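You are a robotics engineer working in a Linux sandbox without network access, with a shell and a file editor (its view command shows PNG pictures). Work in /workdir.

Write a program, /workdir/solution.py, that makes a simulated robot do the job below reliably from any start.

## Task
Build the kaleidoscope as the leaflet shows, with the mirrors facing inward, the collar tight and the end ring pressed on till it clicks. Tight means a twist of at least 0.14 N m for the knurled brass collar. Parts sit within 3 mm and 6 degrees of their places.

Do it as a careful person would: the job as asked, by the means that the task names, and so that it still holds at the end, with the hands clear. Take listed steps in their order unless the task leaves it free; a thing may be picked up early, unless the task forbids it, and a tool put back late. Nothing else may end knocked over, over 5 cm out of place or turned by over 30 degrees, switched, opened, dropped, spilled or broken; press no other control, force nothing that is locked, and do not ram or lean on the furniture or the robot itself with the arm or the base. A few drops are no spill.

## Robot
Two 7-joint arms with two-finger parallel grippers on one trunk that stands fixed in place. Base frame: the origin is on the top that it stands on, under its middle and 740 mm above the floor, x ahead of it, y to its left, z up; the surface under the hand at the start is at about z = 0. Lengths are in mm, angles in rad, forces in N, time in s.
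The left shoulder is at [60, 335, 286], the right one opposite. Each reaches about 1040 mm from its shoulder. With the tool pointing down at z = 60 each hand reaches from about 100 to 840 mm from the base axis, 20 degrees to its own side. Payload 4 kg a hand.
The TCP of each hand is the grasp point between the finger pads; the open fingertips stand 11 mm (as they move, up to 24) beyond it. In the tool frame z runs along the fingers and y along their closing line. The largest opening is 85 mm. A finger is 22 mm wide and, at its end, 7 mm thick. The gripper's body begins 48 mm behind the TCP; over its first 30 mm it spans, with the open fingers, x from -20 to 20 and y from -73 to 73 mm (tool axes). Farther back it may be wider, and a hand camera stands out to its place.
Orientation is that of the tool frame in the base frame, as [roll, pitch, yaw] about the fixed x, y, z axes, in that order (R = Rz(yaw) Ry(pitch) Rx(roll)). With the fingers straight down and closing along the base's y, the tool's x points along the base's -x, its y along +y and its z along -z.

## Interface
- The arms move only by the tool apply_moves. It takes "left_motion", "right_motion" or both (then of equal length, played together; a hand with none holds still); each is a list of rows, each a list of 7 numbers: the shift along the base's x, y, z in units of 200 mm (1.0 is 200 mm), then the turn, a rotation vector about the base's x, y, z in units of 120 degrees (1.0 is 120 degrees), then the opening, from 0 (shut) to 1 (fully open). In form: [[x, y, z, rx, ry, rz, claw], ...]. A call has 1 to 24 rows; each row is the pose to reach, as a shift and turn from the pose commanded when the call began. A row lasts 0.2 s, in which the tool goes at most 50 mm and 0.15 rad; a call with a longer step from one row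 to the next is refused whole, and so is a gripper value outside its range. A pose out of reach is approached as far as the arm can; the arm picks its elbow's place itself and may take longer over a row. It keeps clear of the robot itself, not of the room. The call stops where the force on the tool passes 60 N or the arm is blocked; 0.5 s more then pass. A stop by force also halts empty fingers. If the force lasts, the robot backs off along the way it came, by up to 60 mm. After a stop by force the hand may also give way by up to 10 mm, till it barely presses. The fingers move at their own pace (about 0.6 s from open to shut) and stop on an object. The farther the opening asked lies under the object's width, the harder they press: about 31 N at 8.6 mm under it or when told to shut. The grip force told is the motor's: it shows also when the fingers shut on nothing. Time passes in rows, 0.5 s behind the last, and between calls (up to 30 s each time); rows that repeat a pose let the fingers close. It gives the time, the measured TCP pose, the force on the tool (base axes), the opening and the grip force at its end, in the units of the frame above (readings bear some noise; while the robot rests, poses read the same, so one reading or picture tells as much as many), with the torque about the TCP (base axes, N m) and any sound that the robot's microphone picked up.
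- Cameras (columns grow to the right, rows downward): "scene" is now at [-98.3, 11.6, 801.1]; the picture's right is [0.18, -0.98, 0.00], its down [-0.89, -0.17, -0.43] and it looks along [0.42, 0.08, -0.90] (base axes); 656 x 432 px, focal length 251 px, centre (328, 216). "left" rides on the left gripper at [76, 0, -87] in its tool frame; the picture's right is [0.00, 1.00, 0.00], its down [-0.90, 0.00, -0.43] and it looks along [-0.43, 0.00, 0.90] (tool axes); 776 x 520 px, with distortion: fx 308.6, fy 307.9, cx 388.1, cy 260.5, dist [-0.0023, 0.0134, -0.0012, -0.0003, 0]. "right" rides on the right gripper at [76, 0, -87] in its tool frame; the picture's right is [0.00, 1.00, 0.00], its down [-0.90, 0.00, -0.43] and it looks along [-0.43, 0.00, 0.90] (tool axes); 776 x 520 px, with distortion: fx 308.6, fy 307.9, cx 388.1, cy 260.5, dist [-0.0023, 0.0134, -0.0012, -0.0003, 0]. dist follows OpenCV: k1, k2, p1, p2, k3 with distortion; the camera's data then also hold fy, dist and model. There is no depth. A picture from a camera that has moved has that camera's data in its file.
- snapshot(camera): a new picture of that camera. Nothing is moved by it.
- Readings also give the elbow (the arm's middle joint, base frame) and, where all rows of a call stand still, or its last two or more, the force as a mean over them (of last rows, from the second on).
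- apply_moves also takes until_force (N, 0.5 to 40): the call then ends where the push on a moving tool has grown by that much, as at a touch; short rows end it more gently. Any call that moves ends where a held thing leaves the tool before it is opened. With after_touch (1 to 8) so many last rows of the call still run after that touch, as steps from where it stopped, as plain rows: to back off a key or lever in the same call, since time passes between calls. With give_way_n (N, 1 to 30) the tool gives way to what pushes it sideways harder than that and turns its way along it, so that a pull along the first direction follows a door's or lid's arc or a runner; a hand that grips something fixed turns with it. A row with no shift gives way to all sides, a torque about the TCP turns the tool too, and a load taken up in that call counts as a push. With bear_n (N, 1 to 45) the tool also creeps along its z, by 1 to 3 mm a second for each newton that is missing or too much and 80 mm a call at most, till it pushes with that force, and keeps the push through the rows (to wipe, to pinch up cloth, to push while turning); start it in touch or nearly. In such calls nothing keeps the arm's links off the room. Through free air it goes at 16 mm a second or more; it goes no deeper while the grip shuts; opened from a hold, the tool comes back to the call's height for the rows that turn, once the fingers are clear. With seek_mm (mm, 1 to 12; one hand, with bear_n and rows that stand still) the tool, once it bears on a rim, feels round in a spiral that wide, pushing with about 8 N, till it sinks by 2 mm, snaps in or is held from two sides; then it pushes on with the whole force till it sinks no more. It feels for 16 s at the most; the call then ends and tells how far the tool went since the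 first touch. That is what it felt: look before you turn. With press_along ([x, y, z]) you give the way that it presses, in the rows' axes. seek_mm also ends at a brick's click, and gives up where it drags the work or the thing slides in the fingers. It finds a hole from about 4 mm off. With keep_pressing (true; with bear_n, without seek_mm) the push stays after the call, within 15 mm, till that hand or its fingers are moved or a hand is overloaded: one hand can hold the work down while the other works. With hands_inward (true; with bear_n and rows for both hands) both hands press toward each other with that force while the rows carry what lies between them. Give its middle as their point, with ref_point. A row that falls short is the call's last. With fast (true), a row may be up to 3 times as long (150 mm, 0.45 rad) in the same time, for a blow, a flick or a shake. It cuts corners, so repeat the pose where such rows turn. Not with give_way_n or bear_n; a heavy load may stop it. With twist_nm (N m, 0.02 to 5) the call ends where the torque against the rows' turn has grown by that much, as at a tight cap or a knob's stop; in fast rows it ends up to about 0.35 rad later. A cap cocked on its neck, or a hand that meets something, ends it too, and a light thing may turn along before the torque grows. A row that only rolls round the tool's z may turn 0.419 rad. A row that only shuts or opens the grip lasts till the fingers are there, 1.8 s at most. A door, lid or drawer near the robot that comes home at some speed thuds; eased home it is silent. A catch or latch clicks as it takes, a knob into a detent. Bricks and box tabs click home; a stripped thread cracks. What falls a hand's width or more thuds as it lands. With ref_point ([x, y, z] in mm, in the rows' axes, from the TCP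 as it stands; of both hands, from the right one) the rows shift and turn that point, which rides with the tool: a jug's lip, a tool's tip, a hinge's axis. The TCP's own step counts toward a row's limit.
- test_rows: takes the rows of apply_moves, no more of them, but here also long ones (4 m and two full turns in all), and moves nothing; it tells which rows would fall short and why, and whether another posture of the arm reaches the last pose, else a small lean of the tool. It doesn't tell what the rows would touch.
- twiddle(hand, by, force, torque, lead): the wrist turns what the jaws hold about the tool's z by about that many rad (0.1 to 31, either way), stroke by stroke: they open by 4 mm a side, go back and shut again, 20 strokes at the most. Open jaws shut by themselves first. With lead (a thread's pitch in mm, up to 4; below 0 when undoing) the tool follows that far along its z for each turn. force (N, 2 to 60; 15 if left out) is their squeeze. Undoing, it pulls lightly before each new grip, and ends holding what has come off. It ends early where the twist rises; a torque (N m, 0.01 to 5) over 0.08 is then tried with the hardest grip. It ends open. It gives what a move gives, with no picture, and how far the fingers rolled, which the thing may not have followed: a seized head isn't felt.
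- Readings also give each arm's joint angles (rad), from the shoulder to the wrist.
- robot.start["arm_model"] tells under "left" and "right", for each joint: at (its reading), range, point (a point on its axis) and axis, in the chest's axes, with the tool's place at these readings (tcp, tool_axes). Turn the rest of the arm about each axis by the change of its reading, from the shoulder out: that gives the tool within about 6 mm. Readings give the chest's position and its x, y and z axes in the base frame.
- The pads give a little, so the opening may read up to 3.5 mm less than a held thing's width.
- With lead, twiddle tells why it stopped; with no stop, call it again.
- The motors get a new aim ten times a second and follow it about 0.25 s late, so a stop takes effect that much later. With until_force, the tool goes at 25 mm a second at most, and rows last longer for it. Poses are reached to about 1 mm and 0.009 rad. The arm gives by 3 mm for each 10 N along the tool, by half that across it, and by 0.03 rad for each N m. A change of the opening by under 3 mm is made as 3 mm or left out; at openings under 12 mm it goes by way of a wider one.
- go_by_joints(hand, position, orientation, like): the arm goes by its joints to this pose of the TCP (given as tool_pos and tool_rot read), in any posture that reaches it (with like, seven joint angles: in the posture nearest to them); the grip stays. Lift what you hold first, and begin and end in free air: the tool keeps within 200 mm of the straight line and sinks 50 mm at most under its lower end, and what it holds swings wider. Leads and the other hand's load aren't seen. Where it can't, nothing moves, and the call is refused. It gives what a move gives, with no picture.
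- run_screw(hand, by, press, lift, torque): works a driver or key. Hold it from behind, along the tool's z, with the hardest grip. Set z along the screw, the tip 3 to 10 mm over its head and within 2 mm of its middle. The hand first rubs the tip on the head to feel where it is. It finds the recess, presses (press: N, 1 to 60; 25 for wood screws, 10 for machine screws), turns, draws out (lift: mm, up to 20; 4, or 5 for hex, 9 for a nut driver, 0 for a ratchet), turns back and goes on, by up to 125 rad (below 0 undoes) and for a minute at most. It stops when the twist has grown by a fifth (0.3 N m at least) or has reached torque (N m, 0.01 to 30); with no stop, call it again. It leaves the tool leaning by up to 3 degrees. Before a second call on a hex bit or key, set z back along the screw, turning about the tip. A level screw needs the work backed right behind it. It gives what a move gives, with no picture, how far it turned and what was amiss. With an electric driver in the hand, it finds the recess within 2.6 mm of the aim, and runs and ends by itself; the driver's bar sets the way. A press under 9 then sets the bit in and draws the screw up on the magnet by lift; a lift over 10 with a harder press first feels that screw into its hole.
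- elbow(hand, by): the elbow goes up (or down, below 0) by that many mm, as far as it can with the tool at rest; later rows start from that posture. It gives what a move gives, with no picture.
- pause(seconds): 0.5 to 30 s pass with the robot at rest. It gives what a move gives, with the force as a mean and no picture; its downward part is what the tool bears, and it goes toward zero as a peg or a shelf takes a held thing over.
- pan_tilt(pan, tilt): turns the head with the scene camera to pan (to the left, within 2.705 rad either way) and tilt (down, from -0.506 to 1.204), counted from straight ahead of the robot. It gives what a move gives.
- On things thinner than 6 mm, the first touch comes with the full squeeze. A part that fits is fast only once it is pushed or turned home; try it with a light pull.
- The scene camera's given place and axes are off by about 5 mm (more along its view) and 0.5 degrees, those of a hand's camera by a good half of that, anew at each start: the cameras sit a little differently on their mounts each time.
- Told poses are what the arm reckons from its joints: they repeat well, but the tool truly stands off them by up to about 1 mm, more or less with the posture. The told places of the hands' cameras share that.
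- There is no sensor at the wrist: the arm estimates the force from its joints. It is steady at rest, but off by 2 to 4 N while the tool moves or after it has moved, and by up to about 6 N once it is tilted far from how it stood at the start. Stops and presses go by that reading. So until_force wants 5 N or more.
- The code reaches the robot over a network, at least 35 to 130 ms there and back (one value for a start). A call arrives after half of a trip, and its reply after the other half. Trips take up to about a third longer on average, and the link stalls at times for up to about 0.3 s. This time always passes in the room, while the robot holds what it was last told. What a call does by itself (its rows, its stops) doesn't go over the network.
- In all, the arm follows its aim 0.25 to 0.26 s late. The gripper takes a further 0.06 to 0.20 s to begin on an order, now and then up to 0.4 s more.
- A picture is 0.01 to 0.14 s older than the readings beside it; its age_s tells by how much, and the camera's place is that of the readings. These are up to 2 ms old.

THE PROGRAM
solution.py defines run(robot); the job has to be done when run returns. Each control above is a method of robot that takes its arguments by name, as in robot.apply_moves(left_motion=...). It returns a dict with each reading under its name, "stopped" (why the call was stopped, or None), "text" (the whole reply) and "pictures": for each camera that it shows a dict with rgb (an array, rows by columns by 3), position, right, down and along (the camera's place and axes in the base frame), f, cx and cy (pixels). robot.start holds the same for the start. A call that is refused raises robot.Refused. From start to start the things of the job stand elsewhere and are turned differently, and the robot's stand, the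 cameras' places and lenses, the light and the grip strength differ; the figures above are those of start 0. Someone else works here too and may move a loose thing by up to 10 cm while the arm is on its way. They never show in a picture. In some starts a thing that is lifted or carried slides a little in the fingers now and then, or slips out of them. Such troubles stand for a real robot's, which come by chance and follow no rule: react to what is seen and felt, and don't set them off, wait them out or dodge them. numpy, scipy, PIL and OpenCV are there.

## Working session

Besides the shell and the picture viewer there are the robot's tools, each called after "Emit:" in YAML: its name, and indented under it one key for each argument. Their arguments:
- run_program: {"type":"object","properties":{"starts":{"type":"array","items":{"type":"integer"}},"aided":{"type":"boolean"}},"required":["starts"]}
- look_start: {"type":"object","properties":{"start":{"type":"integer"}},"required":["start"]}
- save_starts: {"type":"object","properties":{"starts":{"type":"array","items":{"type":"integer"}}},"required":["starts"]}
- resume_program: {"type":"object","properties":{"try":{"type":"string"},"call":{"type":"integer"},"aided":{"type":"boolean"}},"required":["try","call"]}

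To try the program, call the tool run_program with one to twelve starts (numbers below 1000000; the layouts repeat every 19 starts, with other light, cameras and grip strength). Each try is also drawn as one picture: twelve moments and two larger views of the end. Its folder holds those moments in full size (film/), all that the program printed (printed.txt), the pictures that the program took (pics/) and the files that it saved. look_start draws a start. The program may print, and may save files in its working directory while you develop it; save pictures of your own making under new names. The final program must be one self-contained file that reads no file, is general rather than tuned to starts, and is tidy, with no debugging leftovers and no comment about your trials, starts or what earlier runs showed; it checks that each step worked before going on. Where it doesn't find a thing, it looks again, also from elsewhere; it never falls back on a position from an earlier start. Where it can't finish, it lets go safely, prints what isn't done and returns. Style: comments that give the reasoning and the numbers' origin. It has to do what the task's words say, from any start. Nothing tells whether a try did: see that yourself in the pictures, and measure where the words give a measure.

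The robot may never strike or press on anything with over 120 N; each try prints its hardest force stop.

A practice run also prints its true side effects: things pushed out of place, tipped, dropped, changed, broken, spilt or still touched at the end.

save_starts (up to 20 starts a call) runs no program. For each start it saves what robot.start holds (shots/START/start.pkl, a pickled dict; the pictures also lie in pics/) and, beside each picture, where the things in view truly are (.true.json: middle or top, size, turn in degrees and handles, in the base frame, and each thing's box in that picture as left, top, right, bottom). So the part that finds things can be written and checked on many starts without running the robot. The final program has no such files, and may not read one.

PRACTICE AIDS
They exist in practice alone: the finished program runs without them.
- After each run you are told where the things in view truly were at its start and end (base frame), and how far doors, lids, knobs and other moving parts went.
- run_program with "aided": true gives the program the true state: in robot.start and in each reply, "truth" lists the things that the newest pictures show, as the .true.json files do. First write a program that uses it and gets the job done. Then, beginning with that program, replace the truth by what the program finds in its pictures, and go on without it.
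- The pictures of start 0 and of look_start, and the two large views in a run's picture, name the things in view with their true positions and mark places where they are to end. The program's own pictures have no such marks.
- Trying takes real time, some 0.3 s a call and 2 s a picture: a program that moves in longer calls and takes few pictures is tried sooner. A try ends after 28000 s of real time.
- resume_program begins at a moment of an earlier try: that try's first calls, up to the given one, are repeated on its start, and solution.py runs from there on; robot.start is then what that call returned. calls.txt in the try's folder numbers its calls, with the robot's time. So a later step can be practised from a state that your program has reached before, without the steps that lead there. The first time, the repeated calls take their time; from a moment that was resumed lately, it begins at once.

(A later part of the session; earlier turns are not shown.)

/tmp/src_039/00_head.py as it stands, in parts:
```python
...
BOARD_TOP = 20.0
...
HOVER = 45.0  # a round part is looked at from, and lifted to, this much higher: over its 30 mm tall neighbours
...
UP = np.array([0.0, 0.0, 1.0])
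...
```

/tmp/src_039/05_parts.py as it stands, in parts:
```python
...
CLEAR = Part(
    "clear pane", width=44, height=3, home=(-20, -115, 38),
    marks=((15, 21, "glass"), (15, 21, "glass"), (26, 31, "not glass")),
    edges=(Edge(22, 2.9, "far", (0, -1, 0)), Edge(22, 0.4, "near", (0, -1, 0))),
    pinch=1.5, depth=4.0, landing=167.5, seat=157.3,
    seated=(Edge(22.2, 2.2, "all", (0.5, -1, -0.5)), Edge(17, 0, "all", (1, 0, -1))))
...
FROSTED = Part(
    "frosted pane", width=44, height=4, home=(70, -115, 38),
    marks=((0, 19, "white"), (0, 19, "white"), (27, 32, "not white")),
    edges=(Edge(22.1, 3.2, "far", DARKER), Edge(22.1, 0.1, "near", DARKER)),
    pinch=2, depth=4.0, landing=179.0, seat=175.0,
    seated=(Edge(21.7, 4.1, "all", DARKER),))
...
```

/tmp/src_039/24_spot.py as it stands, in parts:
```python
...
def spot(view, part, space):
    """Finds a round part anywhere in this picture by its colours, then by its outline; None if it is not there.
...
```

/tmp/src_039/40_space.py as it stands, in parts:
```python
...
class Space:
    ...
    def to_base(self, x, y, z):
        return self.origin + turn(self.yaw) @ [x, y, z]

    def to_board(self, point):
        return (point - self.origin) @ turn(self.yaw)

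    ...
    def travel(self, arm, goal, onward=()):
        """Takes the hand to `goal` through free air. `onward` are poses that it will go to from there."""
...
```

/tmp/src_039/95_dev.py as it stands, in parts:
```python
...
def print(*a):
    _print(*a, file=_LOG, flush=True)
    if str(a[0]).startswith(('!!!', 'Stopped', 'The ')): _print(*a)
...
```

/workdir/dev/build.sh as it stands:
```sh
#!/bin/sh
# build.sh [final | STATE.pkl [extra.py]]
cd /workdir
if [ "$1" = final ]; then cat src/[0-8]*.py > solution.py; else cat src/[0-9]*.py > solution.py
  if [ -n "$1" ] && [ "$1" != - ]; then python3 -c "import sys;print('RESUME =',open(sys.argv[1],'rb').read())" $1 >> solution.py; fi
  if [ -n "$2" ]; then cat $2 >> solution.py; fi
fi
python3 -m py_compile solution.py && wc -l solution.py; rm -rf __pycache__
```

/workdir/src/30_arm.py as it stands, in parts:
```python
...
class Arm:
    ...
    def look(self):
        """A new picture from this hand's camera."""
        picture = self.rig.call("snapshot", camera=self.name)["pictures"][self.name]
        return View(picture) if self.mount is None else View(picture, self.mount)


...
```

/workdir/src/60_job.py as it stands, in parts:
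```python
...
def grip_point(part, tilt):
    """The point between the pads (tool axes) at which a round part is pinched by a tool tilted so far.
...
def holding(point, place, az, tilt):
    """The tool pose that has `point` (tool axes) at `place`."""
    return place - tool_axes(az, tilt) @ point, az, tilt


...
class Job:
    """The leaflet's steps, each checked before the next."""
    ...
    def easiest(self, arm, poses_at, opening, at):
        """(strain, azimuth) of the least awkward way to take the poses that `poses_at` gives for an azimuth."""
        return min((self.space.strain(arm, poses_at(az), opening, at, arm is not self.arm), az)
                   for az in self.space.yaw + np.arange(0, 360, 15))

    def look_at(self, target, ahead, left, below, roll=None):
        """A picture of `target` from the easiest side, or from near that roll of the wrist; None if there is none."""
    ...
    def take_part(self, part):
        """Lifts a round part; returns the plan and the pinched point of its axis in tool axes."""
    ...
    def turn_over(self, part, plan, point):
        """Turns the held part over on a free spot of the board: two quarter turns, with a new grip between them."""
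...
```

```bash
cd /workdir && cat src/10_view.py src/22_fit.py src/95_dev.py dev/x_dropround.py
```

```text
# ------------------------------------------------------------------------------------------------------- Seeing

class View:
    """A picture with its camera. `mount` corrects the told camera pose (shift, turn; camera axes)."""

    def __init__(self, picture, mount=np.zeros(6)):
        self.rgb = picture["rgb"].astype(np.float32)
        # The told axes are rounded, so take the nearest true rotation.
        u, _, vt = np.linalg.svd(np.array([picture[k] for k in ("right", "down", "along")], float).T)
        self.told = np.array(picture["position"], float), u @ vt
        self.focal = np.array([picture["f"], picture.get("fy", picture["f"])], float)
        self.centre = np.array([picture["cx"], picture["cy"]], float)
        self.dist = np.array(picture.get("dist", [0] * 5), float)
        self.remount(mount)

    def remount(self, mount):
        place, axes = self.told
        self.place = place + axes @ mount[:3]
        self.axes = axes @ Rotation.from_rotvec(mount[3:]).as_matrix()
        return self

    def rays(self, points):
        """Directions to these points in the camera's axes; they do not depend on a later remount."""
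        return (points - self.place) @ self.axes

    def on_level(self, rays, z):
        """Where these rays meet the height z."""
        d = rays @ self.axes.T
        return self.place + d * ((z - self.place[2]) / d[..., 2:])

    def pixels(self, points):
        """OpenCV's lens model. The limits of 3 lie outside the picture and keep far-off points from folding back."""
        d = self.rays(np.asarray(points, float))
        depth = np.maximum(d[..., 2], 1e-3)
        x, y = np.clip(d[..., 0] / depth, -3, 3), np.clip(d[..., 1] / depth, -3, 3)
        k1, k2, p1, p2, k3 = self.dist
        r = x * x + y * y
        gain = np.polyval([k3, k2, k1, 1], np.minimum(r, 3))
        x, y = x * gain + 2 * p1 * x * y + p2 * (r + 2 * x * x), y * gain + p1 * (r + 2 * y * y) + 2 * p2 * x * y
        return np.stack([x, y], -1) * self.focal + self.centre

    def shows(self, points):
        uv = self.pixels(points)
        return ((uv >= 2) & (uv <= np.array(self.rgb.shape[1::-1]) - 3)).all(-1)

    def colours(self, points):
        """The colours at a 2-D array of base-frame points."""
        uv = self.pixels(points).astype(np.float32)
        return np.maximum(cv2.remap(self.rgb, uv[..., 0], uv[..., 1], cv2.INTER_CUBIC,
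                                    borderMode=cv2.BORDER_REPLICATE), 0)


def logs(colours):
    """Log colours: light and colour cast become offsets. The 8 keeps the grain of dark pixels small."""
    return np.log(colours + 8)


def level_grid(centre, yaw, xs, ys, z):
    """Points [i, j] at xs[i], ys[j] in axes turned by yaw about `centre`, at height z."""
    return (np.array([centre[0], centre[1], z])
            + xs[:, None, None] * unit(yaw) + ys[None, :, None] * unit(yaw + 90))



def outline(edges, view, bottom):
    """For each edge of a thing standing at `bottom`: (points, outward normals, the edge)."""
    normals, arcs = unit(np.arange(0, 360, 5.0)), []
    for edge in edges:
        points = bottom + edge.height * UP + edge.radius * normals
        sight = view.place - points
        facing = (normals * sight).sum(1) / np.linalg.norm(sight, axis=1)
        keep = {"all": facing < 2, "near": facing > 0.03, "far": facing < 0.02}[edge.arc]
        if edge.bore:
            passing = points - bottom + sight * (edge.bore - edge.height) / sight[:, 2:]
            # However flat the view, a sixth of the circle has to be found.
            off = np.linalg.norm(passing[:, :2], axis=1)
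            keep &= off < max(edge.radius, np.percentile(off, 17))
        if keep.sum() > 2:
            arcs.append((points[keep], normals[keep], edge))
    return arcs


def contrast(change, sense):
    """A change of colour as one number (see Edge.sense)."""
    return np.linalg.norm(change, axis=-1) if sense is None else change @ np.array(sense, np.float32)


def find_edges(view, points, normals, span, sense):
    """For each point, how far along its normal (within span) the sharpest colour step lies, and its slope."""
    t = np.arange(-span - 0.5, span + 0.501, 0.1)
    profile = view.colours(points[:, None] + normals[:, None] * t[:, None])
    slope = contrast(gaussian_filter1d(profile, 3, axis=1, order=1, mode="nearest") * 10, sense)
    k, i = np.argmax(slope[:, 5:-5], 1) + 5, np.arange(len(points))
    a, b, c = slope[i, k - 1], slope[i, k], slope[i, k + 1]
    peak = (b >= a) & (b >= c) & view.shows(points)
    return t[k] + 0.1 * np.clip(0.5 * (a - c) / np.minimum(a - 2 * b + c, -1e-6), -1, 1), b * peak


def best_shift(view, arcs, shifts):
    """(score, shift) at which the arcs lie best on colour steps. No single strong step counts for much."""
    scores = []
    for points, normals, edge in arcs:
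        at = points[::2] + shifts[:, None]
        step = contrast(view.colours(at + 0.7 * normals[::2]) - view.colours(at - 0.7 * normals[::2]), edge.sense)
        scores.append(step / (np.abs(step) + 20))
    total = np.hstack(scores).mean(1)
    return total.max(), shifts[np.argmax(total)]


def robust_solve(design, values, weight, scale=0.2):
    """Least squares that lets go of outliers step by step; returns the solution and the residuals."""
    w = weight
    for s in (2, 1, 0.5, 0.3, scale, scale):
        x = np.linalg.lstsq(design * w[:, None], values * w, rcond=None)[0]
        residual = values - design @ x
        w = weight / np.sqrt(1 + (residual / s) ** 4)
    return x, residual


class Sighting(NamedTuple):
    bottom: np.ndarray  # middle of the thing's bottom
    quality: float  # share of its outline that was found where it belongs
    growth: float  # how much larger its radii look than they are
    rays: np.ndarray  # camera rays to the outline points found
    circles: np.ndarray  # radius and height of the edge that each of them lies on


def fit_round(view, edges, guess, search=3.0):
    """Finds an upright round thing at a known height, within `search` mm of the guess."""
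    bottom = np.array(guess, float)
    grid = np.arange(-search, search + 0.1, 0.5 if search < 12 else 1.0)
    arcs = outline(edges, view, bottom)
    bottom += best_shift(view, arcs, level_grid((0, 0), 0, grid, grid, 0).reshape(-1, 3))[1]
    for span in (1.2, 0.9):
        arcs = outline(edges, view, bottom)
        points, normals = (np.vstack([arc[k] for arc in arcs]) for k in (0, 1))
        offset, slope = np.hstack([find_edges(view, p, n, span, edge.sense) for p, n, edge in arcs])
        # A slope under 3 grey levels a mm is grain; from 13 on it counts in full.
        weight = np.clip(slope / 10 - 0.3, 0, 1)
        x, residual = robust_solve(np.c_[normals[:, :2], np.ones(len(points))], offset, weight)
        bottom[:2] += x[:2]
    good = (np.abs(residual) < 0.35) & (weight > 0.2)  # 0.35 mm: most of a pixel at working distance
    circles = np.array([edge[:2] for p, _, edge in arcs for _ in p])
    return Sighting(bottom, good.mean(), x[2], view.rays(points + normals * offset[:, None])[good], circles[good])


def calibrate(views, sightings, bottom):
    """The camera's true mount, the thing's place and the fit's spread, from views of one round thing.

    The told mount is off by some 3 mm and 5 mrad, which is also the pull that holds the fit to it.
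    """
    def misfit(x):
        errors = []
        for view, seen in zip(views, sightings):
            points = view.remount(x[:6]).on_level(seen.rays, bottom[2] + seen.circles[:, 1:])
            errors.append(np.linalg.norm(points[:, :2] - x[6:8], axis=1) - seen.circles[:, 0] - x[8])
        return np.concatenate(errors + [x[:3] / 3, x[3:6] / 0.005])

    x = least_squares(misfit, [0] * 6 + [*bottom[:2], 0], x_scale=[1] * 3 + [0.01] * 3 + [1] * 3).x
    return x[:6], np.array([*x[6:8], bottom[2]]), np.std(misfit(x)[:-6])


# ---- dev logging ----
import time as _t
np.set_printoptions(precision=2, suppress=True, linewidth=200)
_N = [0]
_LOG = open('log.txt', 'w')
_print = print
def print(*a):
    _print(*a, file=_LOG, flush=True)
    if str(a[0]).startswith(('!!!', 'Stopped', 'The ')): _print(*a)
def _wrap(owner, name, fmt):
    f = getattr(owner, name) if not isinstance(owner, dict) else owner[name]
    def g(*a, **k):
        t = _t.process_time()
        r = f(*a, **k)
        m = fmt(r, *a, **k)
        if m: print('   ', name, m, '[%.1fs]' % (_t.process_time() - t) if _t.process_time() - t > .5 else '')
        return r
    if isinstance(owner, dict): owner[name] = g
    else: setattr(owner, name, g)
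_call = Rig.call
def _logcall(self, control, **a):
    r = _call(self, control, **a); _N[0] += 1
    h = a.get('hand') or a.get('camera') or ('left' if 'left_motion' in a else 'right')
    if control == 'snapshot':
        print('#%d snap %s' % (_N[0], h))
        if h in ('left', 'right') and 'truth' in r:
            arm = self.arms[h == 'right']
            for t in r['truth']:
                if len(arm.load) and np.linalg.norm(t['centre'] - arm.place) < 75 and t['centre'][2] > 182: print('    TRUE', t['name'], (t['centre'] - arm.place) @ turn(arm.az), 'tilt', t.get('tilt'))
        return r
    ex = ['TOUCH' if 'as much as was asked' in l else l[:150] for l in r['text'].split('\n') if not l.startswith(('left_', 'right_', 'chest', 'head', 'time_s', 'left joints', 'right joints'))]
    rows = a.get(h + '_motion')
    if rows and len(rows) == 3 and rows[1] == rows[2] and not ex: return r
    if h in ('left', 'right'):
        arm = self.arms[h == 'right']
        print('#%d %s t%.0f %s%s' % (_N[0], h[0].upper(), r['time_s'], control if control != 'apply_moves' else 'n%d' % len(rows), ' uf%g' % a['until_force'] if 'until_force' in a else ''),
              arm.place.round(1), 'az%.1f tl%.1f roll%.0f q7 %.0f sw%.0f' % (arm.az, arm.tilt, arm.roll(*arm.pose), np.degrees(arm.read('joint angles')[6]), np.degrees(arm.swivel)),
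              np.degrees(arm.read('joint angles')[:6]).round() if h == 'right' or control != 'apply_moves' else '', 'F', r[h + '_force'], 'w', arm.width, *ex)
    return r
Rig.call = _logcall
_G = globals()
_s = lambda r: r and '%s q%.2f g%.2f' % (r.bottom, r.quality, r.growth)
_wrap(_G, 'find_board', lambda r, *a: str(r))
_wrap(_G, 'fit_round', lambda r, v, e, g, search=3: search < 6 and _s(r) + ' d %s' % (r.bottom - g)[:2])
_wrap(_G, 'spot', lambda r, v, p, s: p.name + ' ' + (_s(r) + ' board %s' % s.to_board(r.bottom) if r else 'NONE'))
_wrap(_G, 'calibrate', lambda r, *a: '%s %s %s %.2f' % (r[0][:3], r[0][3:] * 1000, r[1], r[2]) + ''.join('\n        ' + _s(s) for s in a[1]))
_wrap(_G, 'slot_direction', lambda r, *a: '%.2f' % r)
_wrap(_G, 'find_strip', lambda r, v, g, az, _: 'NONE' if r is None else str((r - g) @ turn(az)))
_wrap(_G, 'shows_blue', lambda r, *a: str(r))
_wrap(_G, 'strip_in_hand', lambda r, v, p, t, top, tilt: 'top %s -> %s' % (top, r))
_wrap(Arm, 'settle', lambda r, a, p, g, t: '#%d err %s' % (_N[0], (a.where(p) - g) @ turn(a.az)))
_wrap(Space, 'plan', lambda r, s, a, g: 'gap %.0f rows %d' % (r[0], len(r[1])) if r[0] < 20 else '')
_wrap(Space, 'make_way', lambda r, *a: 'MOVED' if r else '')
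_wrap(Job, 'plan_part', lambda r, j, p, b: '%s cost %.0f %s tilt %d pick %.0f put %.0f' % (p.name, r.cost, r.arm.name, r.tilt, r.pick, r.put))
_wrap(Job, 'plan_mirror', lambda r, j, a, *_: '%s cost %.0f tilt %d pick %.0f put %.0f slot %.0f' % (a.name, r[0].cost, r[0].tilt, r[0].pick, r[0].put, r[1]))
_wrap(Job, 'lies_in_place', lambda r, j, p, *a: p.name + ' ' + str(r))
_wrap(Job, 'centre_part', lambda r, *a: 'done')
_wrap(Job, 'land_part', lambda r, j, p, pl, pt: 'bottom %.1f (landing %.1f)' % (j.arm.where(pt)[2] - p.pinch, p.landing))
_wrap(Job, 'search', lambda r, j, p, n: '%s -> %s' % (p.name, j.space.to_board(r)))
_Miss = Miss.__init__
def _miss(self, *a): print('!!! MISS #%d' % _N[0], *a); _Miss(self, *a)
Miss.__init__ = _miss
import pickle as _pk
_V = []
_look = Arm.look
def _look2(self):
    v = _look(self); v.tag = _N[0]
    _V.append(dict(kind='look', call=_N[0], arm=self.name, mount=self.mount, place=self.place, axes=self.axes, width=self.width))
    _pk.dump(_V, open('vision.pkl', 'wb'))
    return v
Arm.look = _look2
def _keep(name):
    f = _G[name]
    def g(view, *a, **k):
        _V.append(dict(kind=name, call=getattr(view, 'tag', 0), args=[x.name if isinstance(x, Part) else (x.origin.copy(), x.yaw) if isinstance(x, Space) else [tuple(e) for e in x] if isinstance(x, tuple) and isinstance(x[0], Edge) else np.copy(x) for x in a]))
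        _pk.dump(_V, open('vision.pkl', 'wb'))
        return f(view, *a, **k)
    _G[name] = g
for _n in ('strip_in_hand', 'spot', 'fit_round', 'find_strip'): _keep(_n)

_attempt = Job.attempt
_STEP = [0]
RESUME = None
def _attempt2(self, step, *a):
    n = _STEP[0]; _STEP[0] += 1
    if RESUME:
        st = _pk.loads(RESUME)
        if n < st['step']: return
        if n == st['step']:
            _N[0] = st['call']
            self.space = Space.__new__(Space); self.space.__dict__.update(st['space'], rig=self.rig)
            for arm, d in zip(self.rig.arms, st['arms']): arm.__dict__.update(d)
            self.arm = self.rig.arms[st['arm'] == 'right']
            self.stack = tuple(Edge(*e) for e in st['stack'][0]), st['stack'][1]
            self.slots = st['slots']
    if self.arm:
        st = dict(step=n, call=_N[0], space={k: v for k, v in self.space.__dict__.items() if k != 'rig'},
                  arms=[{k: v for k, v in arm.__dict__.items() if k != 'rig'} for arm in self.rig.arms],
                  arm=self.arm.name, stack=([tuple(e) for e in self.stack[0]], self.stack[1]), slots=self.slots)
        _pk.dump(st, open('state_%d_%d.pkl' % (n, _N[0]), 'wb'))
    print('=== step', n, 'after call', _N[0])
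    return _attempt(self, step, *a)
Job.attempt = _attempt2
_arm_init = Arm.__init__
def _arm_init2(self, rig, name):
    if RESUME:
        self.rig = rig; self.__dict__.update(_pk.loads(RESUME)['arms'][name == 'right'])
    else: _arm_init(self, rig, name)
Arm.__init__ = _arm_init2

# experiment: let go of each round part once, early on its way
_R = np.random.default_rng()
Job.fit_mirror = lambda s, y: None
_DONE = set()
_land = Job.land_part
def _land2(self, part, plan, point):
    arm, space = self.arm, self.space
    if part.name not in _DONE:
        _DONE.add(part.name)
        clear = (max(self.stack_top, part.landing) + part.pinch + SLIDE) * UP
        n = _R.choice([0, 0, 1, 2, 4, 6])
        if n: arm.follow(space.plan(arm, overlook(point, space.origin + clear, plan.put, plan.tilt))[1][:n])
        else: arm.shift(-_R.uniform(0, 20) * UP)
        at = space.to_board(arm.where(point)) - [0, 0, part.pinch]
        arm.let_go(part.width + 10)
        self.rig.call('pause', seconds=1)
        arm.look()
        print('!!! dropped', part.name, at.round(), [(space.to_board(np.array(t['centre'])).round().tolist(), t.get('tilt')) for t in self.rig.reply['truth'] if part.name.split()[0] in t['name']])
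        raise Slip('test')
    return _land(self, part, plan, point)
Job.land_part = _land2
```

```bash
cd /workdir && cat src/30_arm.py src/40_space.py
```

```text
# ----------------------------------------------------------------------------------------------------- The arms

class Trouble(Exception):
    """The job cannot go on; the text says why."""


class NoWay(Trouble):
    """A pose cannot be reached through free air; the arm is at rest and touches nothing."""


class Miss(Trouble):
    """One attempt at a part failed and the hand is empty; the step may start over."""


class Slip(Miss):
    """The thing has left the fingers on the way."""


def tool_axes(az, tilt=0.0):
    """Tool pointing down, its camera looking along azimuth `az`; `tilt` leans the wrist to the camera's side."""
    c, s = np.cos(np.radians(tilt)), np.sin(np.radians(tilt))
    return turn(az) @ np.array([[-c, 0, s], [0, 1, 0], [-s, 0, -c]])


def viewpoint(target, az, tilt, ahead, left, below):
    """The tool pose from which the camera has `target` so far ahead (along az), to its left and below it."""
    camera = target - ahead * unit(az) - left * unit(az + 90) + below * UP
    return camera - tool_axes(az, tilt) @ CAMERA, az, tilt


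def moved(pose, shift):
    return pose[0] + shift, pose[1], pose[2]


def fingertip(opening):
    """How far the fingertips stand beyond the TCP: the pads swing on 57 mm links (11 mm open, 24 shut)."""
    return np.sqrt(57.1 ** 2 - (opening / 2 - 5) ** 2) - 32.5


def hand_balls(opening):
    """Balls (x, y, z, radius; tool axes) that cover fingers, knuckles, body, wrist and cameras, as measured."""
    tip, half = fingertip(opening), opening / 2
    side = [(x, half + 4, tip - back, 5) for x in (-7, 7) for back in (5, 17, 29)]
    side += [(0, half + 14, tip - 45, 14), (0, half / 2 + 32, -42, 16), (0, 45 + half / 5, -62, 20)]
    side += [(55, 30, -162, 22)]
    middle = [(0, 0, -82, 38), (0, 0, -120, 42), (52, 0, -120, 22), (80, 0, -100, 24), (55, 0, -165, 24)]
    middle += [(0, 0, z, 45) for z in (-170, -215, -260, -310)]
    return np.array(side + [(x, -y, z, r) for x, y, z, r in side] + middle, float)


class Arm:
    """One arm: its readings, its reach, and moves given as absolute poses."""

    def __init__(self, rig, name):
        self.rig, self.name = rig, name
        self.mount = None  # the camera's correction, once it is calibrated
        self.load = np.zeros((0, 4))  # balls that cover what is in the fingers, in tool axes
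        self.held_width = None
        self.opening = min(85.0, self.width)  # as commanded with the next move
        self.random = np.random.default_rng(0)
        model = rig.robot.start["arm_model"][name]
        chest = np.array(rig.reply["chest position"], float)
        joints = chest + np.array(model["point"]) @ np.array(rig.reply["chest axes"])
        tcp = chest + np.array(model["tcp"]) @ np.array(rig.reply["chest axes"])
        self.shoulder = np.array([*joints[0, :2], joints[1, 2]])
        self.upper, self.fore, self.hand = np.linalg.norm(np.diff([*joints[1::2], tcp], axis=0), axis=1)
        # The elbow's limit sets how near the wrist can come to the shoulder.
        self.nearest = np.sqrt(self.upper ** 2 + self.fore ** 2
                               + 2 * self.upper * self.fore * np.cos(model["range"][3][1]))
        self.wrist_limit, self.roll_limit = (np.degrees(model["range"][j][1]) for j in (5, 6))
        # The arms are mirror images, so their joints count opposite ways.
        self.foot_sign = np.sign(model["axis"][0][2])
        self.roll_sign = np.sign(np.dot(model["axis"][6], np.cross(*self.axes[:, :2].T)))

    def read(self, what):
        return np.array(self.rig.reply[f"{self.name}_{what}"], float)

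    @property
    def place(self):
        return self.read("tool_pos")

    @property
    def axes(self):
        return Rotation.from_euler("xyz", self.read("tool_rot")).as_matrix()

    @property
    def width(self):
        return float(self.read("grip_width"))

    @property
    def az(self):
        return azimuth(self.axes[:, 1]) - 90

    @property
    def tilt(self):
        return np.degrees(np.arcsin(np.clip(-self.axes[2, 0], -1, 1)))

    @property
    def pose(self):
        return self.place, self.az, self.tilt

    def girth(self, place):
        """How far from the foot's axis the robot keeps a hand at `place`: more along the shoulder's hinge."""
        off = np.radians(azimuth(place - self.shoulder)) - self.foot_sign * self.read("joint angles")[0]
        return SHOULDER + 10 * np.sin(off) ** 2

    def wrist(self, place, az, tilt):
        """Where the wrist's axes meet at this pose."""
        return place - self.hand * tool_axes(az, tilt)[:, 2]

    def heading(self, place, az, tilt):
        """The azimuth from the arm's foot to its wrist."""
        return azimuth(self.wrist(place, az, tilt) - self.shoulder)

    def roll(self, place, az, tilt):
        """The last joint's angle with the elbow upright: 0 when the camera looks back at the arm's foot."""
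        return wrap(az - self.heading(place, az, tilt) - 180)

    def elbow_circle(self, wrist):
        """Middle of the circle on which the elbow can lie, and its upward and sideways radii."""
        line = wrist - self.shoulder
        d = np.linalg.norm(line)
        out = (self.upper ** 2 - self.fore ** 2 + d * d) / (2 * d)
        up = UP - line * line[2] / d ** 2
        up *= np.sqrt(max(self.upper ** 2 - out ** 2, 1)) / np.linalg.norm(up)
        return self.shoulder + line * out / d, up, np.cross(line / d, up)

    @property
    def swivel(self):
        """How far the elbow now leans from upright (rad); ordinary moves about keep this angle."""
        middle, up, side = self.elbow_circle(self.wrist(*self.pose))
        elbow = self.read("elbow") - middle
        return np.arctan2(elbow @ side, elbow @ up)

    def reach(self, place, az, tilt):
        """The margin to the joints' limits at this pose, scaled to count like a gap in mm."""
        wrist = self.wrist(place, az, tilt)
        line = wrist - self.shoulder
        d = np.linalg.norm(line)
        middle, up, _ = self.elbow_circle(wrist)
        forearm = wrist - middle - up
        bend = np.degrees(np.arccos(forearm @ tool_axes(az, tilt)[:, 2] / np.linalg.norm(forearm)))
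        # A wrist right over the foot is singular, so it stays 100 mm away from the foot's axis.
        return min(2.5 * (d - self.nearest), 1.5 * (self.upper + self.fore - 3 - d), np.linalg.norm(line[:2]) - 100,
                   2 * (self.wrist_limit - bend))

    def balls(self, pose, opening, swivel):
        """Balls that cover the hand, and balls that cover the forearm and upper arm, at this pose."""
        place, az, tilt = pose
        hand = np.vstack([hand_balls(opening), self.load])
        hand[:, :3] = place + hand[:, :3] @ tool_axes(az, tilt).T
        wrist = self.wrist(*pose)
        middle, up, side = self.elbow_circle(wrist)
        elbow = middle + up * np.cos(swivel) + side * np.sin(swivel)
        share = np.linspace(0, 1, 7)[1:, None]
        links = np.vstack([wrist + share * (elbow - wrist), elbow + share * (self.shoulder - elbow)])
        return hand, np.c_[links, np.full(len(links), 50.0)]  # the links are under 100 mm thick

    def rows(self, steps, **options):
        """One call; each step is (shift in mm, turn in rad) from the pose now commanded."""
        motion = [[*map(float, np.divide(shift, 200)), *map(float, np.divide(spin, np.radians(120))),
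                   min(1.0, self.opening / 85)] for shift, spin in steps]
        reply = self.rig.call("apply_moves", **{f"{self.name}_motion": motion}, **options)
        # Fingers that were told to shut close fully once the part is gone; the thinnest part reads 2.6 mm.
        if len(self.load) and (self.width < 1.2 or abs(self.width - self.held_width) > 4):
            self.let_go(self.held_width + 10)
            raise Slip("it slipped out of the fingers")
        return reply

    def shift(self, shift, stride=30.0, **options):
        """A straight move at `stride` mm a row."""
        n = int(np.clip(np.ceil(np.linalg.norm(shift) / stride), 1, 24))
        return self.rows([(np.multiply(shift, i / n), np.zeros(3)) for i in range(1, n + 1)], **options)

    def feel(self, shift, stride=1.0, force=5.0):
        """Moves till the push has grown by `force`; tells whether it touched.

        The stop comes 0.25 s late, so the stride (mm a row) sets how much harder it pushes: 4 N for each mm.
        The force reading is up to 4 N off on the move, so 5 N is the lightest touch that can be trusted.
        """
        return self.shift(shift, stride, until_force=force)["stopped"] is not None

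    def grip(self, opening):
        self.opening = opening
        self.rows([(np.zeros(3), np.zeros(3))])

    def shut_on(self, width, tolerance):
        """Shuts the fingers on a thing of this width; opens them again if it is not between them."""
        opening = self.opening
        self.grip(0)
        if abs(self.width - width) > tolerance:
            self.grip(opening)
            raise Miss("the fingers did not close on it")

    def hold(self, load):
        """From here on, every move checks that the thing is still in the fingers."""
        self.load, self.held_width = load, self.width

    def let_go(self, opening):
        self.load = self.load[:0]
        self.grip(opening)

    def path(self, stops, density=1):
        """Poses through these stops, `density` to a row, never rolling through the last joint's limit."""
        poses = [self.pose]
        joints = np.degrees(self.read("joint angles"))
        # With the wrist bent the other way, the last joint reads half a turn off.
        true_roll = -self.roll_sign * joints[6] if joints[5] > 0 else self.roll(*self.pose)
        roll = true_roll + wrap(self.roll(*self.pose) - true_roll)
        for place, az, tilt in stops:
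            place0, az0, tilt0 = poses[-1]
            swing = wrap(self.heading(place, az, tilt) - self.heading(*poses[-1]))
            spin = self.roll(place, az, tilt) - roll + swing
            roll = self.roll(place, az, tilt)
            # A row may hold 50 mm and 0.15 rad; 42 mm and 7.5 degrees leave room for the landing error.
            rows = max(np.linalg.norm(place - place0) / 42, np.hypot(spin, tilt - tilt0) / 7.5)
            n = density * int(np.ceil(rows - 0.02))
            poses += [(place0 + (place - place0) * i / n, az0 + spin * i / n, tilt0 + (tilt - tilt0) * i / n)
                      for i in range(1, n + 1)]
        return poses[1:]

    def arc(self, swing, radius, z):
        """Stops, 30 degrees apart at most, that swing the hand round the arm's foot at this radius and height."""
        place, az, tilt = self.pose
        heading = azimuth(place - self.shoulder)
        return [(np.array([*(self.shoulder + radius * unit(heading + s))[:2], z]), az + s, tilt)
                for s in np.linspace(0, swing, int(abs(swing) // 30) + 2)]

    def follow(self, poses):
        """Moves through these poses in free air."""
        for first in range(0, len(poses), 22):
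            place, axes = self.place, self.axes
            steps = [(p - place, Rotation.from_matrix(tool_axes(az, tilt) @ axes.T).as_rotvec())
                     for p, az, tilt in poses[first:first + 22]]
            # A tool that has been forced to lean sideways also has to straighten, which takes a row more.
            if np.linalg.norm(steps[0][1]) > 0.145:
                steps.insert(0, np.divide(steps[0], 2))
            stopped = self.rows(steps)["stopped"]
            if stopped:
                raise Trouble(stopped)

    def go(self, *stops):
        self.follow(self.path(stops))

    def where(self, point):
        """Base-frame place of a point given in tool axes."""
        return self.place + self.axes @ point

    # A move lands up to 0.5 mm and 4 mrad off at random on each axis that it moves, and the readings show
    # by how much. So fine positioning approaches the goal anew until one landing is good enough.

    def level(self, az, tilt, tolerance=0.005):
        """Turns the tool to this azimuth and tilt, within `tolerance` (rad) about each axis."""
        done, goals = np.zeros(3), []
        for _ in range(10):
            error = Rotation.from_matrix(tool_axes(az, tilt) @ self.axes.T).as_rotvec()
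            wrong = np.abs(error) >= tolerance
            if not wrong.any():
                return
            goals.append(done + error)
            spin = (np.mean(goals, 0) - done) * wrong
            spin *= min(1, 0.1 / max(np.linalg.norm(spin), 1e-9))
            detour = self.random.choice([-1, 1], 3) * self.random.uniform(0.012, 0.025, 3) * wrong
            done += spin
            self.rows([(np.zeros(3), s) for s in (spin + detour, spin, spin)])

    def settle(self, point, goal, tolerance):
        """Brings `point` (tool axes) to `goal`, within `tolerance` along the azimuth, across it and in height."""
        done, goals = np.zeros(3), []
        for _ in range(25):
            error = goal - self.where(point)
            if (np.abs(error @ turn(self.az)) < tolerance).all():
                return
            goals.append(done + error)
            shift = np.mean(goals, 0) - done
            detour = self.random.choice([-1, 1], 3) * self.random.uniform(1.2, 2.0, 3)
            detour[2] = abs(detour[2])
            if abs(error[2]) < tolerance[2]:
                shift[2] = detour[2] = 0
            done += shift
            self.rows([(s, np.zeros(3)) for s in (shift + detour, shift, shift)])

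    def look(self):
        """A new picture from this hand's camera."""
        picture = self.rig.call("snapshot", camera=self.name)["pictures"][self.name]
        return View(picture) if self.mount is None else View(picture, self.mount)


class Rig:
    """The robot with its latest readings."""

    def __init__(self, robot):
        self.robot, self.reply = robot, robot.start
        self.arms = [Arm(self, name) for name in ("left", "right")]

    def call(self, control, **arguments):
        reply = getattr(self.robot, control)(**arguments)
        self.reply = {**self.reply, **reply}
        return reply

    def other(self, arm):
        return self.arms[arm is self.arms[0]]


# --------------------------------------------------------------------------------------------------- Free space

def gap_to_posts(balls, posts):
    """Smallest gap between balls (x, y, z, radius) and upright cylinders (x, y, radius, top) on the table."""
    posts = np.array(posts, float)
    out = np.linalg.norm(balls[:, None, :2] - posts[:, :2], axis=2) - posts[:, 2]
    over = balls[:, 2:3] - posts[:, 3]
    outside, inside = np.hypot(np.maximum(out, 0), np.maximum(over, 0)), np.minimum(np.maximum(out, over), 0)
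    return np.min(outside + inside - balls[:, 3:])


def gap_between(balls, others):
    return np.min(np.linalg.norm(balls[:, None, :3] - others[:, :3], axis=2) - balls[:, 3:] - others[:, 3])


class Space:
    """What stands where, and moves that keep clear of it. The robot itself does not know the room."""

    ENOUGH = 25.0  # a gap beyond this is no better: it covers the errors of the ball model

    def __init__(self, rig, origin, yaw):
        self.rig = rig
        self.origin, self.yaw = np.array([*origin[:2], 0.0]), yaw
        # Things on the board as upright cylinders that cover them: x, y, radius, top.
        self.posts = {"socket": (0, 0, 50, 50), "barrel": (0, 0, 29, RIM_Z)}
        for y in RACK_YS:
            self.posts["rack", y] = (RACK_X, y, 25, RACK_TOP)
            self.posts["mirror", y] = (RACK_X, y, MIRROR_HALF, MIRROR_TOP)
        for part in ROUND_PARTS:
            self.note(part, self.to_base(*part.home))
            if part.home[2] > BOARD_TOP:
                self.posts["post", part.name] = (*part.home[:2], POST_RADIUS, part.home[2])
        # The head's pole leans back from the base origin to the scene camera.
        head = np.array(rig.robot.start["pictures"]["scene"]["position"], float)
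        pole = np.linspace(0, 1, 20)[:, None] * [-100, 0, head[2]]
        self.pole = np.c_[pole, np.where(pole[:, 2] < 100, 50, 30)]

    def to_base(self, x, y, z):
        return self.origin + turn(self.yaw) @ [x, y, z]

    def to_board(self, point):
        return (point - self.origin) @ turn(self.yaw)

    def note(self, part, bottom):
        """Records where a round part lies."""
        self.posts[part.name] = (*self.to_board(bottom)[:2], part.width / 2, bottom[2] + part.height)

    def gaps(self, arm, pose, opening, swivel=0.0, at=(), alone=False):
        """Gaps to each kind of obstacle, the other arm last. `at` names the things the fingers are to work on."""
        hand, links = arm.balls(pose, opening, swivel)
        both = np.vstack([hand, links])
        other = self.rig.other(arm)
        local = np.c_[self.to_board(both[:, :3]), both[:, 3]]
        x, y, z, r = local.T
        # The robot keeps its hands off its shoulders as if they were open and rounder, with a margin of its own.
        bulk = np.vstack([hand_balls(85), [0, 0, -88, 60]])
        bulk[:, :3] = pose[0] + bulk[:, :3] @ tool_axes(*pose[1:]).T
        return np.array([
            arm.reach(*pose),
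            gap_to_posts(local, [post for name, post in self.posts.items() if name not in at]),
            # A part may lie where it has not been seen, so all but the fingers stay 30 mm over the board.
            np.min((z - r)[r > 5 * bool(at)]) - (BOARD_TOP + 10),
            # The leaflet leans back by 30 degrees, 265 mm high, from just behind the board.
            np.min(np.maximum((BOARD_X[1] + 20 - x) * 0.866 + z * 0.5, z - 265) - r),
            # The table stands in a corner; the wall behind the leaflet has shelves from 655 mm up.
            np.min(np.min([495 - x, y + 845, np.hypot(np.maximum(275 - x, 0), np.maximum(655 - z, 0))], 0) - r),
            gap_between(both, self.pole),
            3 * gap_to_posts(bulk, [(*a.shoulder[:2], radius, a.shoulder[2] + 50) for a, radius in
                                    ((arm, SHOULDER + 2), (other, SHOULDER + 1 if alone else other.girth(pose[0])))]),
            gap_between(both, np.vstack(other.balls(other.pose, other.opening, other.swivel))[:-1]),
        ])

    def strain(self, arm, poses, opening, at=(), alone=False):
        """How awkward these poses are: 0 with ample room all round, infinite where one is impossible.

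        With `alone` the other arm is taken to have left.
        """
        rolls = np.array([arm.roll(*pose) for pose in poses])
        spare = arm.roll_limit - np.abs(rolls).max()  # degrees, counted like a gap
        if min(spare, *(arm.reach(*pose) for pose in poses)) < 2:
            return np.inf
        gaps = np.min([self.gaps(arm, pose, opening, 0.0, at, alone) for pose in poses], 0)
        # The other arm can be sent away, so it never costs more than a gap of 5 mm would.
        gaps = np.array([spare, *gaps[:-1], self.ENOUGH if alone else max(gaps[-1], 5)])
        if gaps.min() < 2:
            return np.inf
        # Of equally roomy poses the best takes the least turning of wrist and foot. The foot counts double:
        # the robot turns it only in part, and lets the elbow fall to one side instead.
        turning = abs(rolls[0] - arm.roll(*arm.pose)) + 2 * abs(wrap(arm.heading(*poses[0]) - arm.heading(*arm.pose)))
        return np.sum(np.maximum(self.ENOUGH - gaps, 0) ** 2) / 10 + 0.05 * turning

    @staticmethod
    def routes(arm, goal):
        """Lists of stops to the goal, the simplest first: straight, over an arch, round the foot, then at random."""
        (p0, az0, tilt0), (p1, az1, tilt1) = arm.pose, goal

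        def by_way_of(a, b):
            """The hand turns between the two points, at the first or at the second."""
            yield [(a, az0, tilt0), (b, az1, tilt1), goal]
            yield [(a, az0, tilt0), (a, az1, tilt1), (b, az1, tilt1), goal]
            yield [(a, az0, tilt0), (b, az0, tilt0), (b, az1, tilt1), goal]

        yield [goal]
        # At 240 mm an empty hand clears the finished barrel; at 305 mm a hanging strip clears the seated ones.
        heights = sorted({max(p0[2], p1[2], z) for z in (0, 240, 305)})
        for shares, z in product(((0, 1), (0.35, 1), (0, 0.65), (0.35, 0.65)), heights):
            yield from by_way_of(*(np.array([*(p0 + share * (p1 - p0))[:2], z]) for share in shares))
        arc = arm.arc(wrap(azimuth(p1 - arm.shoulder) - azimuth(p0 - arm.shoulder)), 280, max(p0[2], p1[2], 240))
        yield arc + [goal]
        yield arc + [(arc[-1][0], az1, tilt1), goal]
        for _ in range(200):
            yield from by_way_of(*(np.array([*arm.random.normal(p[:2], 60), arm.random.uniform(p[2], max(p[2], 305))])
                                   for p in (p0, p1)))

    def plan(self, arm, goal):
        """(smallest gap, poses) of a good way to the goal. A gap that is as small at an end does not count."""
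        swivel = arm.swivel
        ends = np.minimum(*(self.gaps(arm, pose, arm.opening, swivel) for pose in (arm.pose, goal)))
        best_gap, best = -np.inf, None
        for tried, stops in enumerate(self.routes(arm, goal)):
            least = self.ENOUGH
            for pose in arm.path(stops, 2):
                gaps = self.gaps(arm, pose, arm.opening, swivel)
                least = gaps.min(initial=least, where=gaps < ends - 2)
                if least < best_gap + 2:
                    break
            else:
                best_gap, best = least, stops
            # The longer the search, the less room will do.
            if best_gap > self.ENOUGH - 5 - tried / 50:
                break
        return best_gap, arm.path(best)

    def travel(self, arm, goal, onward=()):
        """Takes the hand to `goal` through free air. `onward` are poses that it will go to from there."""
        self.make_way(arm, [goal, *onward])
        for _ in range(4):
            # Goals are chosen for an upright elbow, so a leaning one is set up where the room allows it.
            if abs(arm.swivel) > 0.4 and self.gaps(arm, arm.pose, arm.opening)[3:5].min() > 10:
                self.rig.call("elbow", hand=arm.name, by=400)
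            gap, poses = self.plan(arm, goal)
            if gap < 8 and self.make_way(arm, poses + list(onward)):
                gap, poses = self.plan(arm, goal)
            if gap > 2:
                arm.follow(poses)
                if np.linalg.norm(arm.place - goal[0]) < 6 and abs(wrap(arm.az - goal[1])) < 3:
                    return
            # The robot's own limits are only modelled here; from higher up there are other ways.
            arm.shift(np.clip(310 - arm.place[2], 0, 40) * UP)
        raise NoWay(f"the {arm.name} hand finds no free way")

    def stand_aside(self, arm):
        """Parks an arm whose foot is next to the barrel: hand to one side, the shoulder's slim side to the barrel."""
        facing = azimuth(self.origin - arm.shoulder)
        side = np.sign(wrap(azimuth(arm.shoulder) - facing))
        place = arm.shoulder * [1, 1, 0] + 280 * unit(facing + 85 * side) + np.clip(arm.place[2], 290, 340) * UP
        self.travel(arm, (place, facing + 85 * side + 180, 0))
        # The upper arm stands nearly upright here, so the foot can turn without the hand.
        foot, twist = arm.foot_sign * np.radians([facing + 15 * side, -70 * side])
        self.rig.call("go_by_joints", hand=arm.name, position=arm.place.tolist(),
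                      orientation=arm.read("tool_rot").tolist(), like=[foot, -0.2, twist, 1.75, 0.0, 1.57, 0.0])

    def make_way(self, worker, poses, wanted=12.0):
        """Swings the other arm aside if it is nearer than `wanted` to the worker at these poses; tells if it did.

        It stays at its height: raising a resting arm can bring its forearm against the shelves.
        """
        arm = self.rig.other(worker)
        needed = np.vstack([np.vstack(worker.balls(pose, worker.opening, 0.0)) for pose in poses])
        swivel = arm.swivel

        def gaps(pose):
            # The lower half of the upper arm stays where it is, whichever way the arm swings.
            balls = np.vstack(arm.balls(pose, arm.opening, swivel))[:-3]
            return np.array([gap_between(ball[None], needed) for ball in balls])

        def crowding(pose):
            return np.sum(np.maximum(80 - gaps(pose), 0) ** 2) / 100

        if gaps(arm.pose).min() > wanted:
            return False
        swings = list(product(range(-105, 106, 15), (250, 330, 410)))
        arcs = [arm.arc(swing, radius, arm.place[2]) for swing, radius in swings]
        costs = [crowding(arc[-1]) + 0.5 * abs(swing) for arc, (swing, _) in zip(arcs, swings)]
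        now = crowding(arm.pose)
        for cost, arc in sorted(zip(costs, arcs), key=lambda pair: pair[0]):
            # A swing has to ease the crowding by a fifth to be worth it.
            if cost > 0.8 * now:
                break
            path = arm.path(arc)
            room = np.array([self.gaps(arm, pose, arm.opening, swivel) for pose in [arm.pose] + path])
            if (room.min(0) > np.minimum(room[0] - 2, 15)).all():
                arm.follow(path)
                return True
        return False
```

```bash
cd /workdir && cat > dev/x_flip.py <<'EOF'

# experiment: turn each upright tall part over once, look at it, turn it back
Job.fit_mirror = lambda s, y: None
def _truth(self, part):
    arm, space = self.arm, self.space
    return [(space.to_board(np.array(t['centre'])).round(1).tolist(), t.get('tilt'), t.get('turn')) for t in self.rig.reply.get('truth', []) if part.name.split()[-1] in t['name']]
def _fit(self, part):
    if part in (CLEAR, FROSTED): return
    plan, point = self.take_part(part)
    self.turn_over(part, plan, point)
    arm, space = self.arm, self.space
    arm.look()
    print('!!! turned', part.name, np.round(space.posts[part.name], 1), _truth(self, part))
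    place = space.to_base(*space.posts[part.name][:2], BOARD_TOP)
    spot(arm.look(), part, space)
    arm.opening = 85.0
    for roll in (90, -90):
        v = self.look_at(place, 60, 0, 270, roll)
        if v: spot(v, part, space)
    for tilt in (0, 20):
        point = grip_point(part, tilt)
        s, az = self.easiest(arm, lambda az: [holding(point, place + (part.pinch + HOVER) * UP, az, tilt)], part.width + 16, [part.name])
        if np.isfinite(s):
            arm.opening = part.width + 16
            space.travel(arm, holding(point, place + (part.pinch + HOVER) * UP, az, tilt))
            spot(arm.look(), part, space)
Job.fit_part = _fit
EOF
dev/build.sh - dev/x_flip.py
```

```text
1726 solution.py
```

Emit:
run_program:
  starts: [0,5,2]
  aided: true

```text
start 0: the program ran to its end; ended at 216 s after 108 calls; force stops 0; side effects: none; picture: runs/040_start0/film.png
truly, at the start (base frame, mm): mirror strip middle [424.0, 403.0, 81.0], turned -135.0 degrees; mirror strip middle [378.0, 357.0, 81.0], turned -135.0 degrees; mirror strip middle [332.0, 311.0, 81.0], turned -135.0 degrees; clear round pane middle [180.0, 152.0, 40.0], turned -45.0 degrees; glass chip dish middle [113.0, 85.0, 28.0], turned -45.0 degrees; frosted round pane middle [244.0, 88.0, 40.0], turned -45.0 degrees; knurled brass collar middle [453.0, 283.0, 35.0], turned -45.0 degrees; red end ring middle [177.0, 21.0, 32.0], turned -45.0 degrees; kaleidoscope barrel middle [276.0, 219.0, 81.0], turned -135.0 degrees; kaleidoscope leaflet middle [534.0, 87.0, 133.0], turned -137.0 degrees
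truly, at the end (base frame, mm): mirror strip middle [332.0, 311.0, 81.0], turned -135.0 degrees; clear round pane middle [180.0, 152.0, 40.0], turned -45.0 degrees; glass chip dish middle [461.0, 277.0, 28.0], turned 79.0 degrees; frosted round pane middle [244.0, 88.0, 40.0], turned -45.0 degrees; knurled brass collar middle [511.0, 327.0, 35.0], turned -1.0 degrees; red end ring middle [167.0, -17.0, 32.0], turned -59.0 degrees; kaleidoscope barrel middle [276.0, 219.0, 81.0], turned -135.0 degrees; kaleidoscope work board middle [301.0, 194.0, 24.0], turned -135.0 degrees; kaleidoscope leaflet middle [534.0, 87.0, 133.0], turned -137.0 degrees
!!! turned collar [ 89.5 241.9  28.   50. ] [([89.4, 242.3, 35.0], 180, None)]
!!! turned chip dish [ 90.  171.6  25.2  36.4] [([89.4, 171.6, 28.0], 180, None)]
!!! turned end ring [  90.  -244.6   28.5   43.4] [([89.6, -244.2, 32.0], 180, None)]
The kaleidoscope is built.

start 5: the program ran to its end; ended at 207 s after 111 calls; force stops 0; side effects: none; picture: runs/040_start5/film.png
truly, at the start (base frame, mm): mirror strip middle [424.0, 474.0, 81.0], turned -135.0 degrees; mirror strip middle [378.0, 428.0, 81.0], turned -135.0 degrees; mirror strip middle [332.0, 382.0, 81.0], turned -135.0 degrees; clear round pane middle [180.0, 223.0, 40.0], turned -45.0 degrees; glass chip dish middle [113.0, 156.0, 28.0], turned -45.0 degrees; frosted round pane middle [244.0, 159.0, 40.0], turned -45.0 degrees; knurled brass collar middle [453.0, 354.0, 35.0], turned -45.0 degrees; red end ring middle [177.0, 92.0, 32.0], turned -45.0 degrees; kaleidoscope leaflet middle [440.0, 55.0, 133.0], turned -144.0 degrees; kaleidoscope barrel middle [276.0, 290.0, 81.0], turned -135.0 degrees
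truly, at the end (base frame, mm): mirror strip middle [332.0, 382.0, 81.0], turned -135.0 degrees; clear round pane middle [180.0, 223.0, 40.0], turned -45.0 degrees; frosted round pane middle [244.0, 159.0, 40.0], turned -45.0 degrees; red end ring middle [166.0, 54.0, 32.0], turned -58.0 degrees; kaleidoscope barrel middle [276.0, 290.0, 81.0], turned -135.0 degrees; kaleidoscope leaflet middle [440.0, 55.0, 133.0], turned -144.0 degrees; kaleidoscope work board middle [301.0, 265.0, 24.0], turned -135.0 degrees
!!! turned collar [ 89.5 241.9  28.   50. ] [([89.2, 241.9, 35.0], 180, None)]
!!! turned chip dish [ 90.  171.6  25.2  36.4] [([90.6, 171.2, 28.0], 180, None)]
!!! turned end ring [  90.  -244.6   28.5   43.4] [([90.6, -244.6, 32.0], 180, None)]
The kaleidoscope is built.

start 2: the program ran to its end; ended at 314 s after 159 calls; force stops 0; side effects: none; picture: runs/040_start2/film.png
truly, at the start (base frame, mm): mirror strip middle [165.0, -65.0, 81.0], turned -90.0 degrees; mirror strip middle [165.0, -130.0, 81.0], turned -90.0 degrees; mirror strip middle [165.0, -195.0, 81.0], turned -90.0 degrees; frosted round pane middle [260.0, -415.0, 40.0], turned 0.0 degrees; knurled brass collar middle [270.0, -130.0, 35.0], turned 0.0 degrees; red end ring middle [260.0, -510.0, 32.0], turned 0.0 degrees; kaleidoscope leaflet middle [483.0, -409.0, 133.0], turned -94.0 degrees
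truly, at the end (base frame, mm): mirror strip middle [165.0, -65.0, 81.0], turned -90.0 degrees; mirror strip middle [165.0, -130.0, 81.0], turned -90.0 degrees; mirror strip middle [165.0, -195.0, 81.0], turned -90.0 degrees; clear round pane middle [170.0, -415.0, 40.0], turned 0.0 degrees; glass chip dish middle [283.0, -181.0, 45.0], turned 0.0 degrees; frosted round pane middle [260.0, -415.0, 40.0], turned 0.0 degrees; knurled brass collar middle [280.0, -57.0, 35.0], turned 143.0 degrees; red end ring middle [216.0, -536.0, 32.0], turned 178.0 degrees; kaleidoscope barrel middle [190.0, -300.0, 81.0], turned -90.0 degrees; checked cloth middle [293.0, 225.0, 21.0], its own corners [[407.0, 249.0, 1.0], [330.0, 149.0, 1.0], [250.0, 213.0, 31.0], [277.0, 357.0, 1.0]], 27% lying open; kaleidoscope leaflet middle [483.0, -409.0, 133.0], turned -94.0 degrees; kaleidoscope work board middle [225.0, -300.0, 24.0], turned -90.0 degrees
!!! turned collar [ 90. 242.  28.  50.] [([89.9, 242.4, 35.0], 180, None)]
!!! MISS #76 it slipped out of the fingers
!!! MISS #84 it slipped out of the fingers
!!! turned chip dish [ 90.  108.4  25.2  36.4] [([92.3, 118.0, 45.0], 90, None)]
!!! turned end ring [  24.  -237.7   28.5   43.4] [([24.6, -236.8, 32.0], 180, None)]
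The kaleidoscope is built.
```

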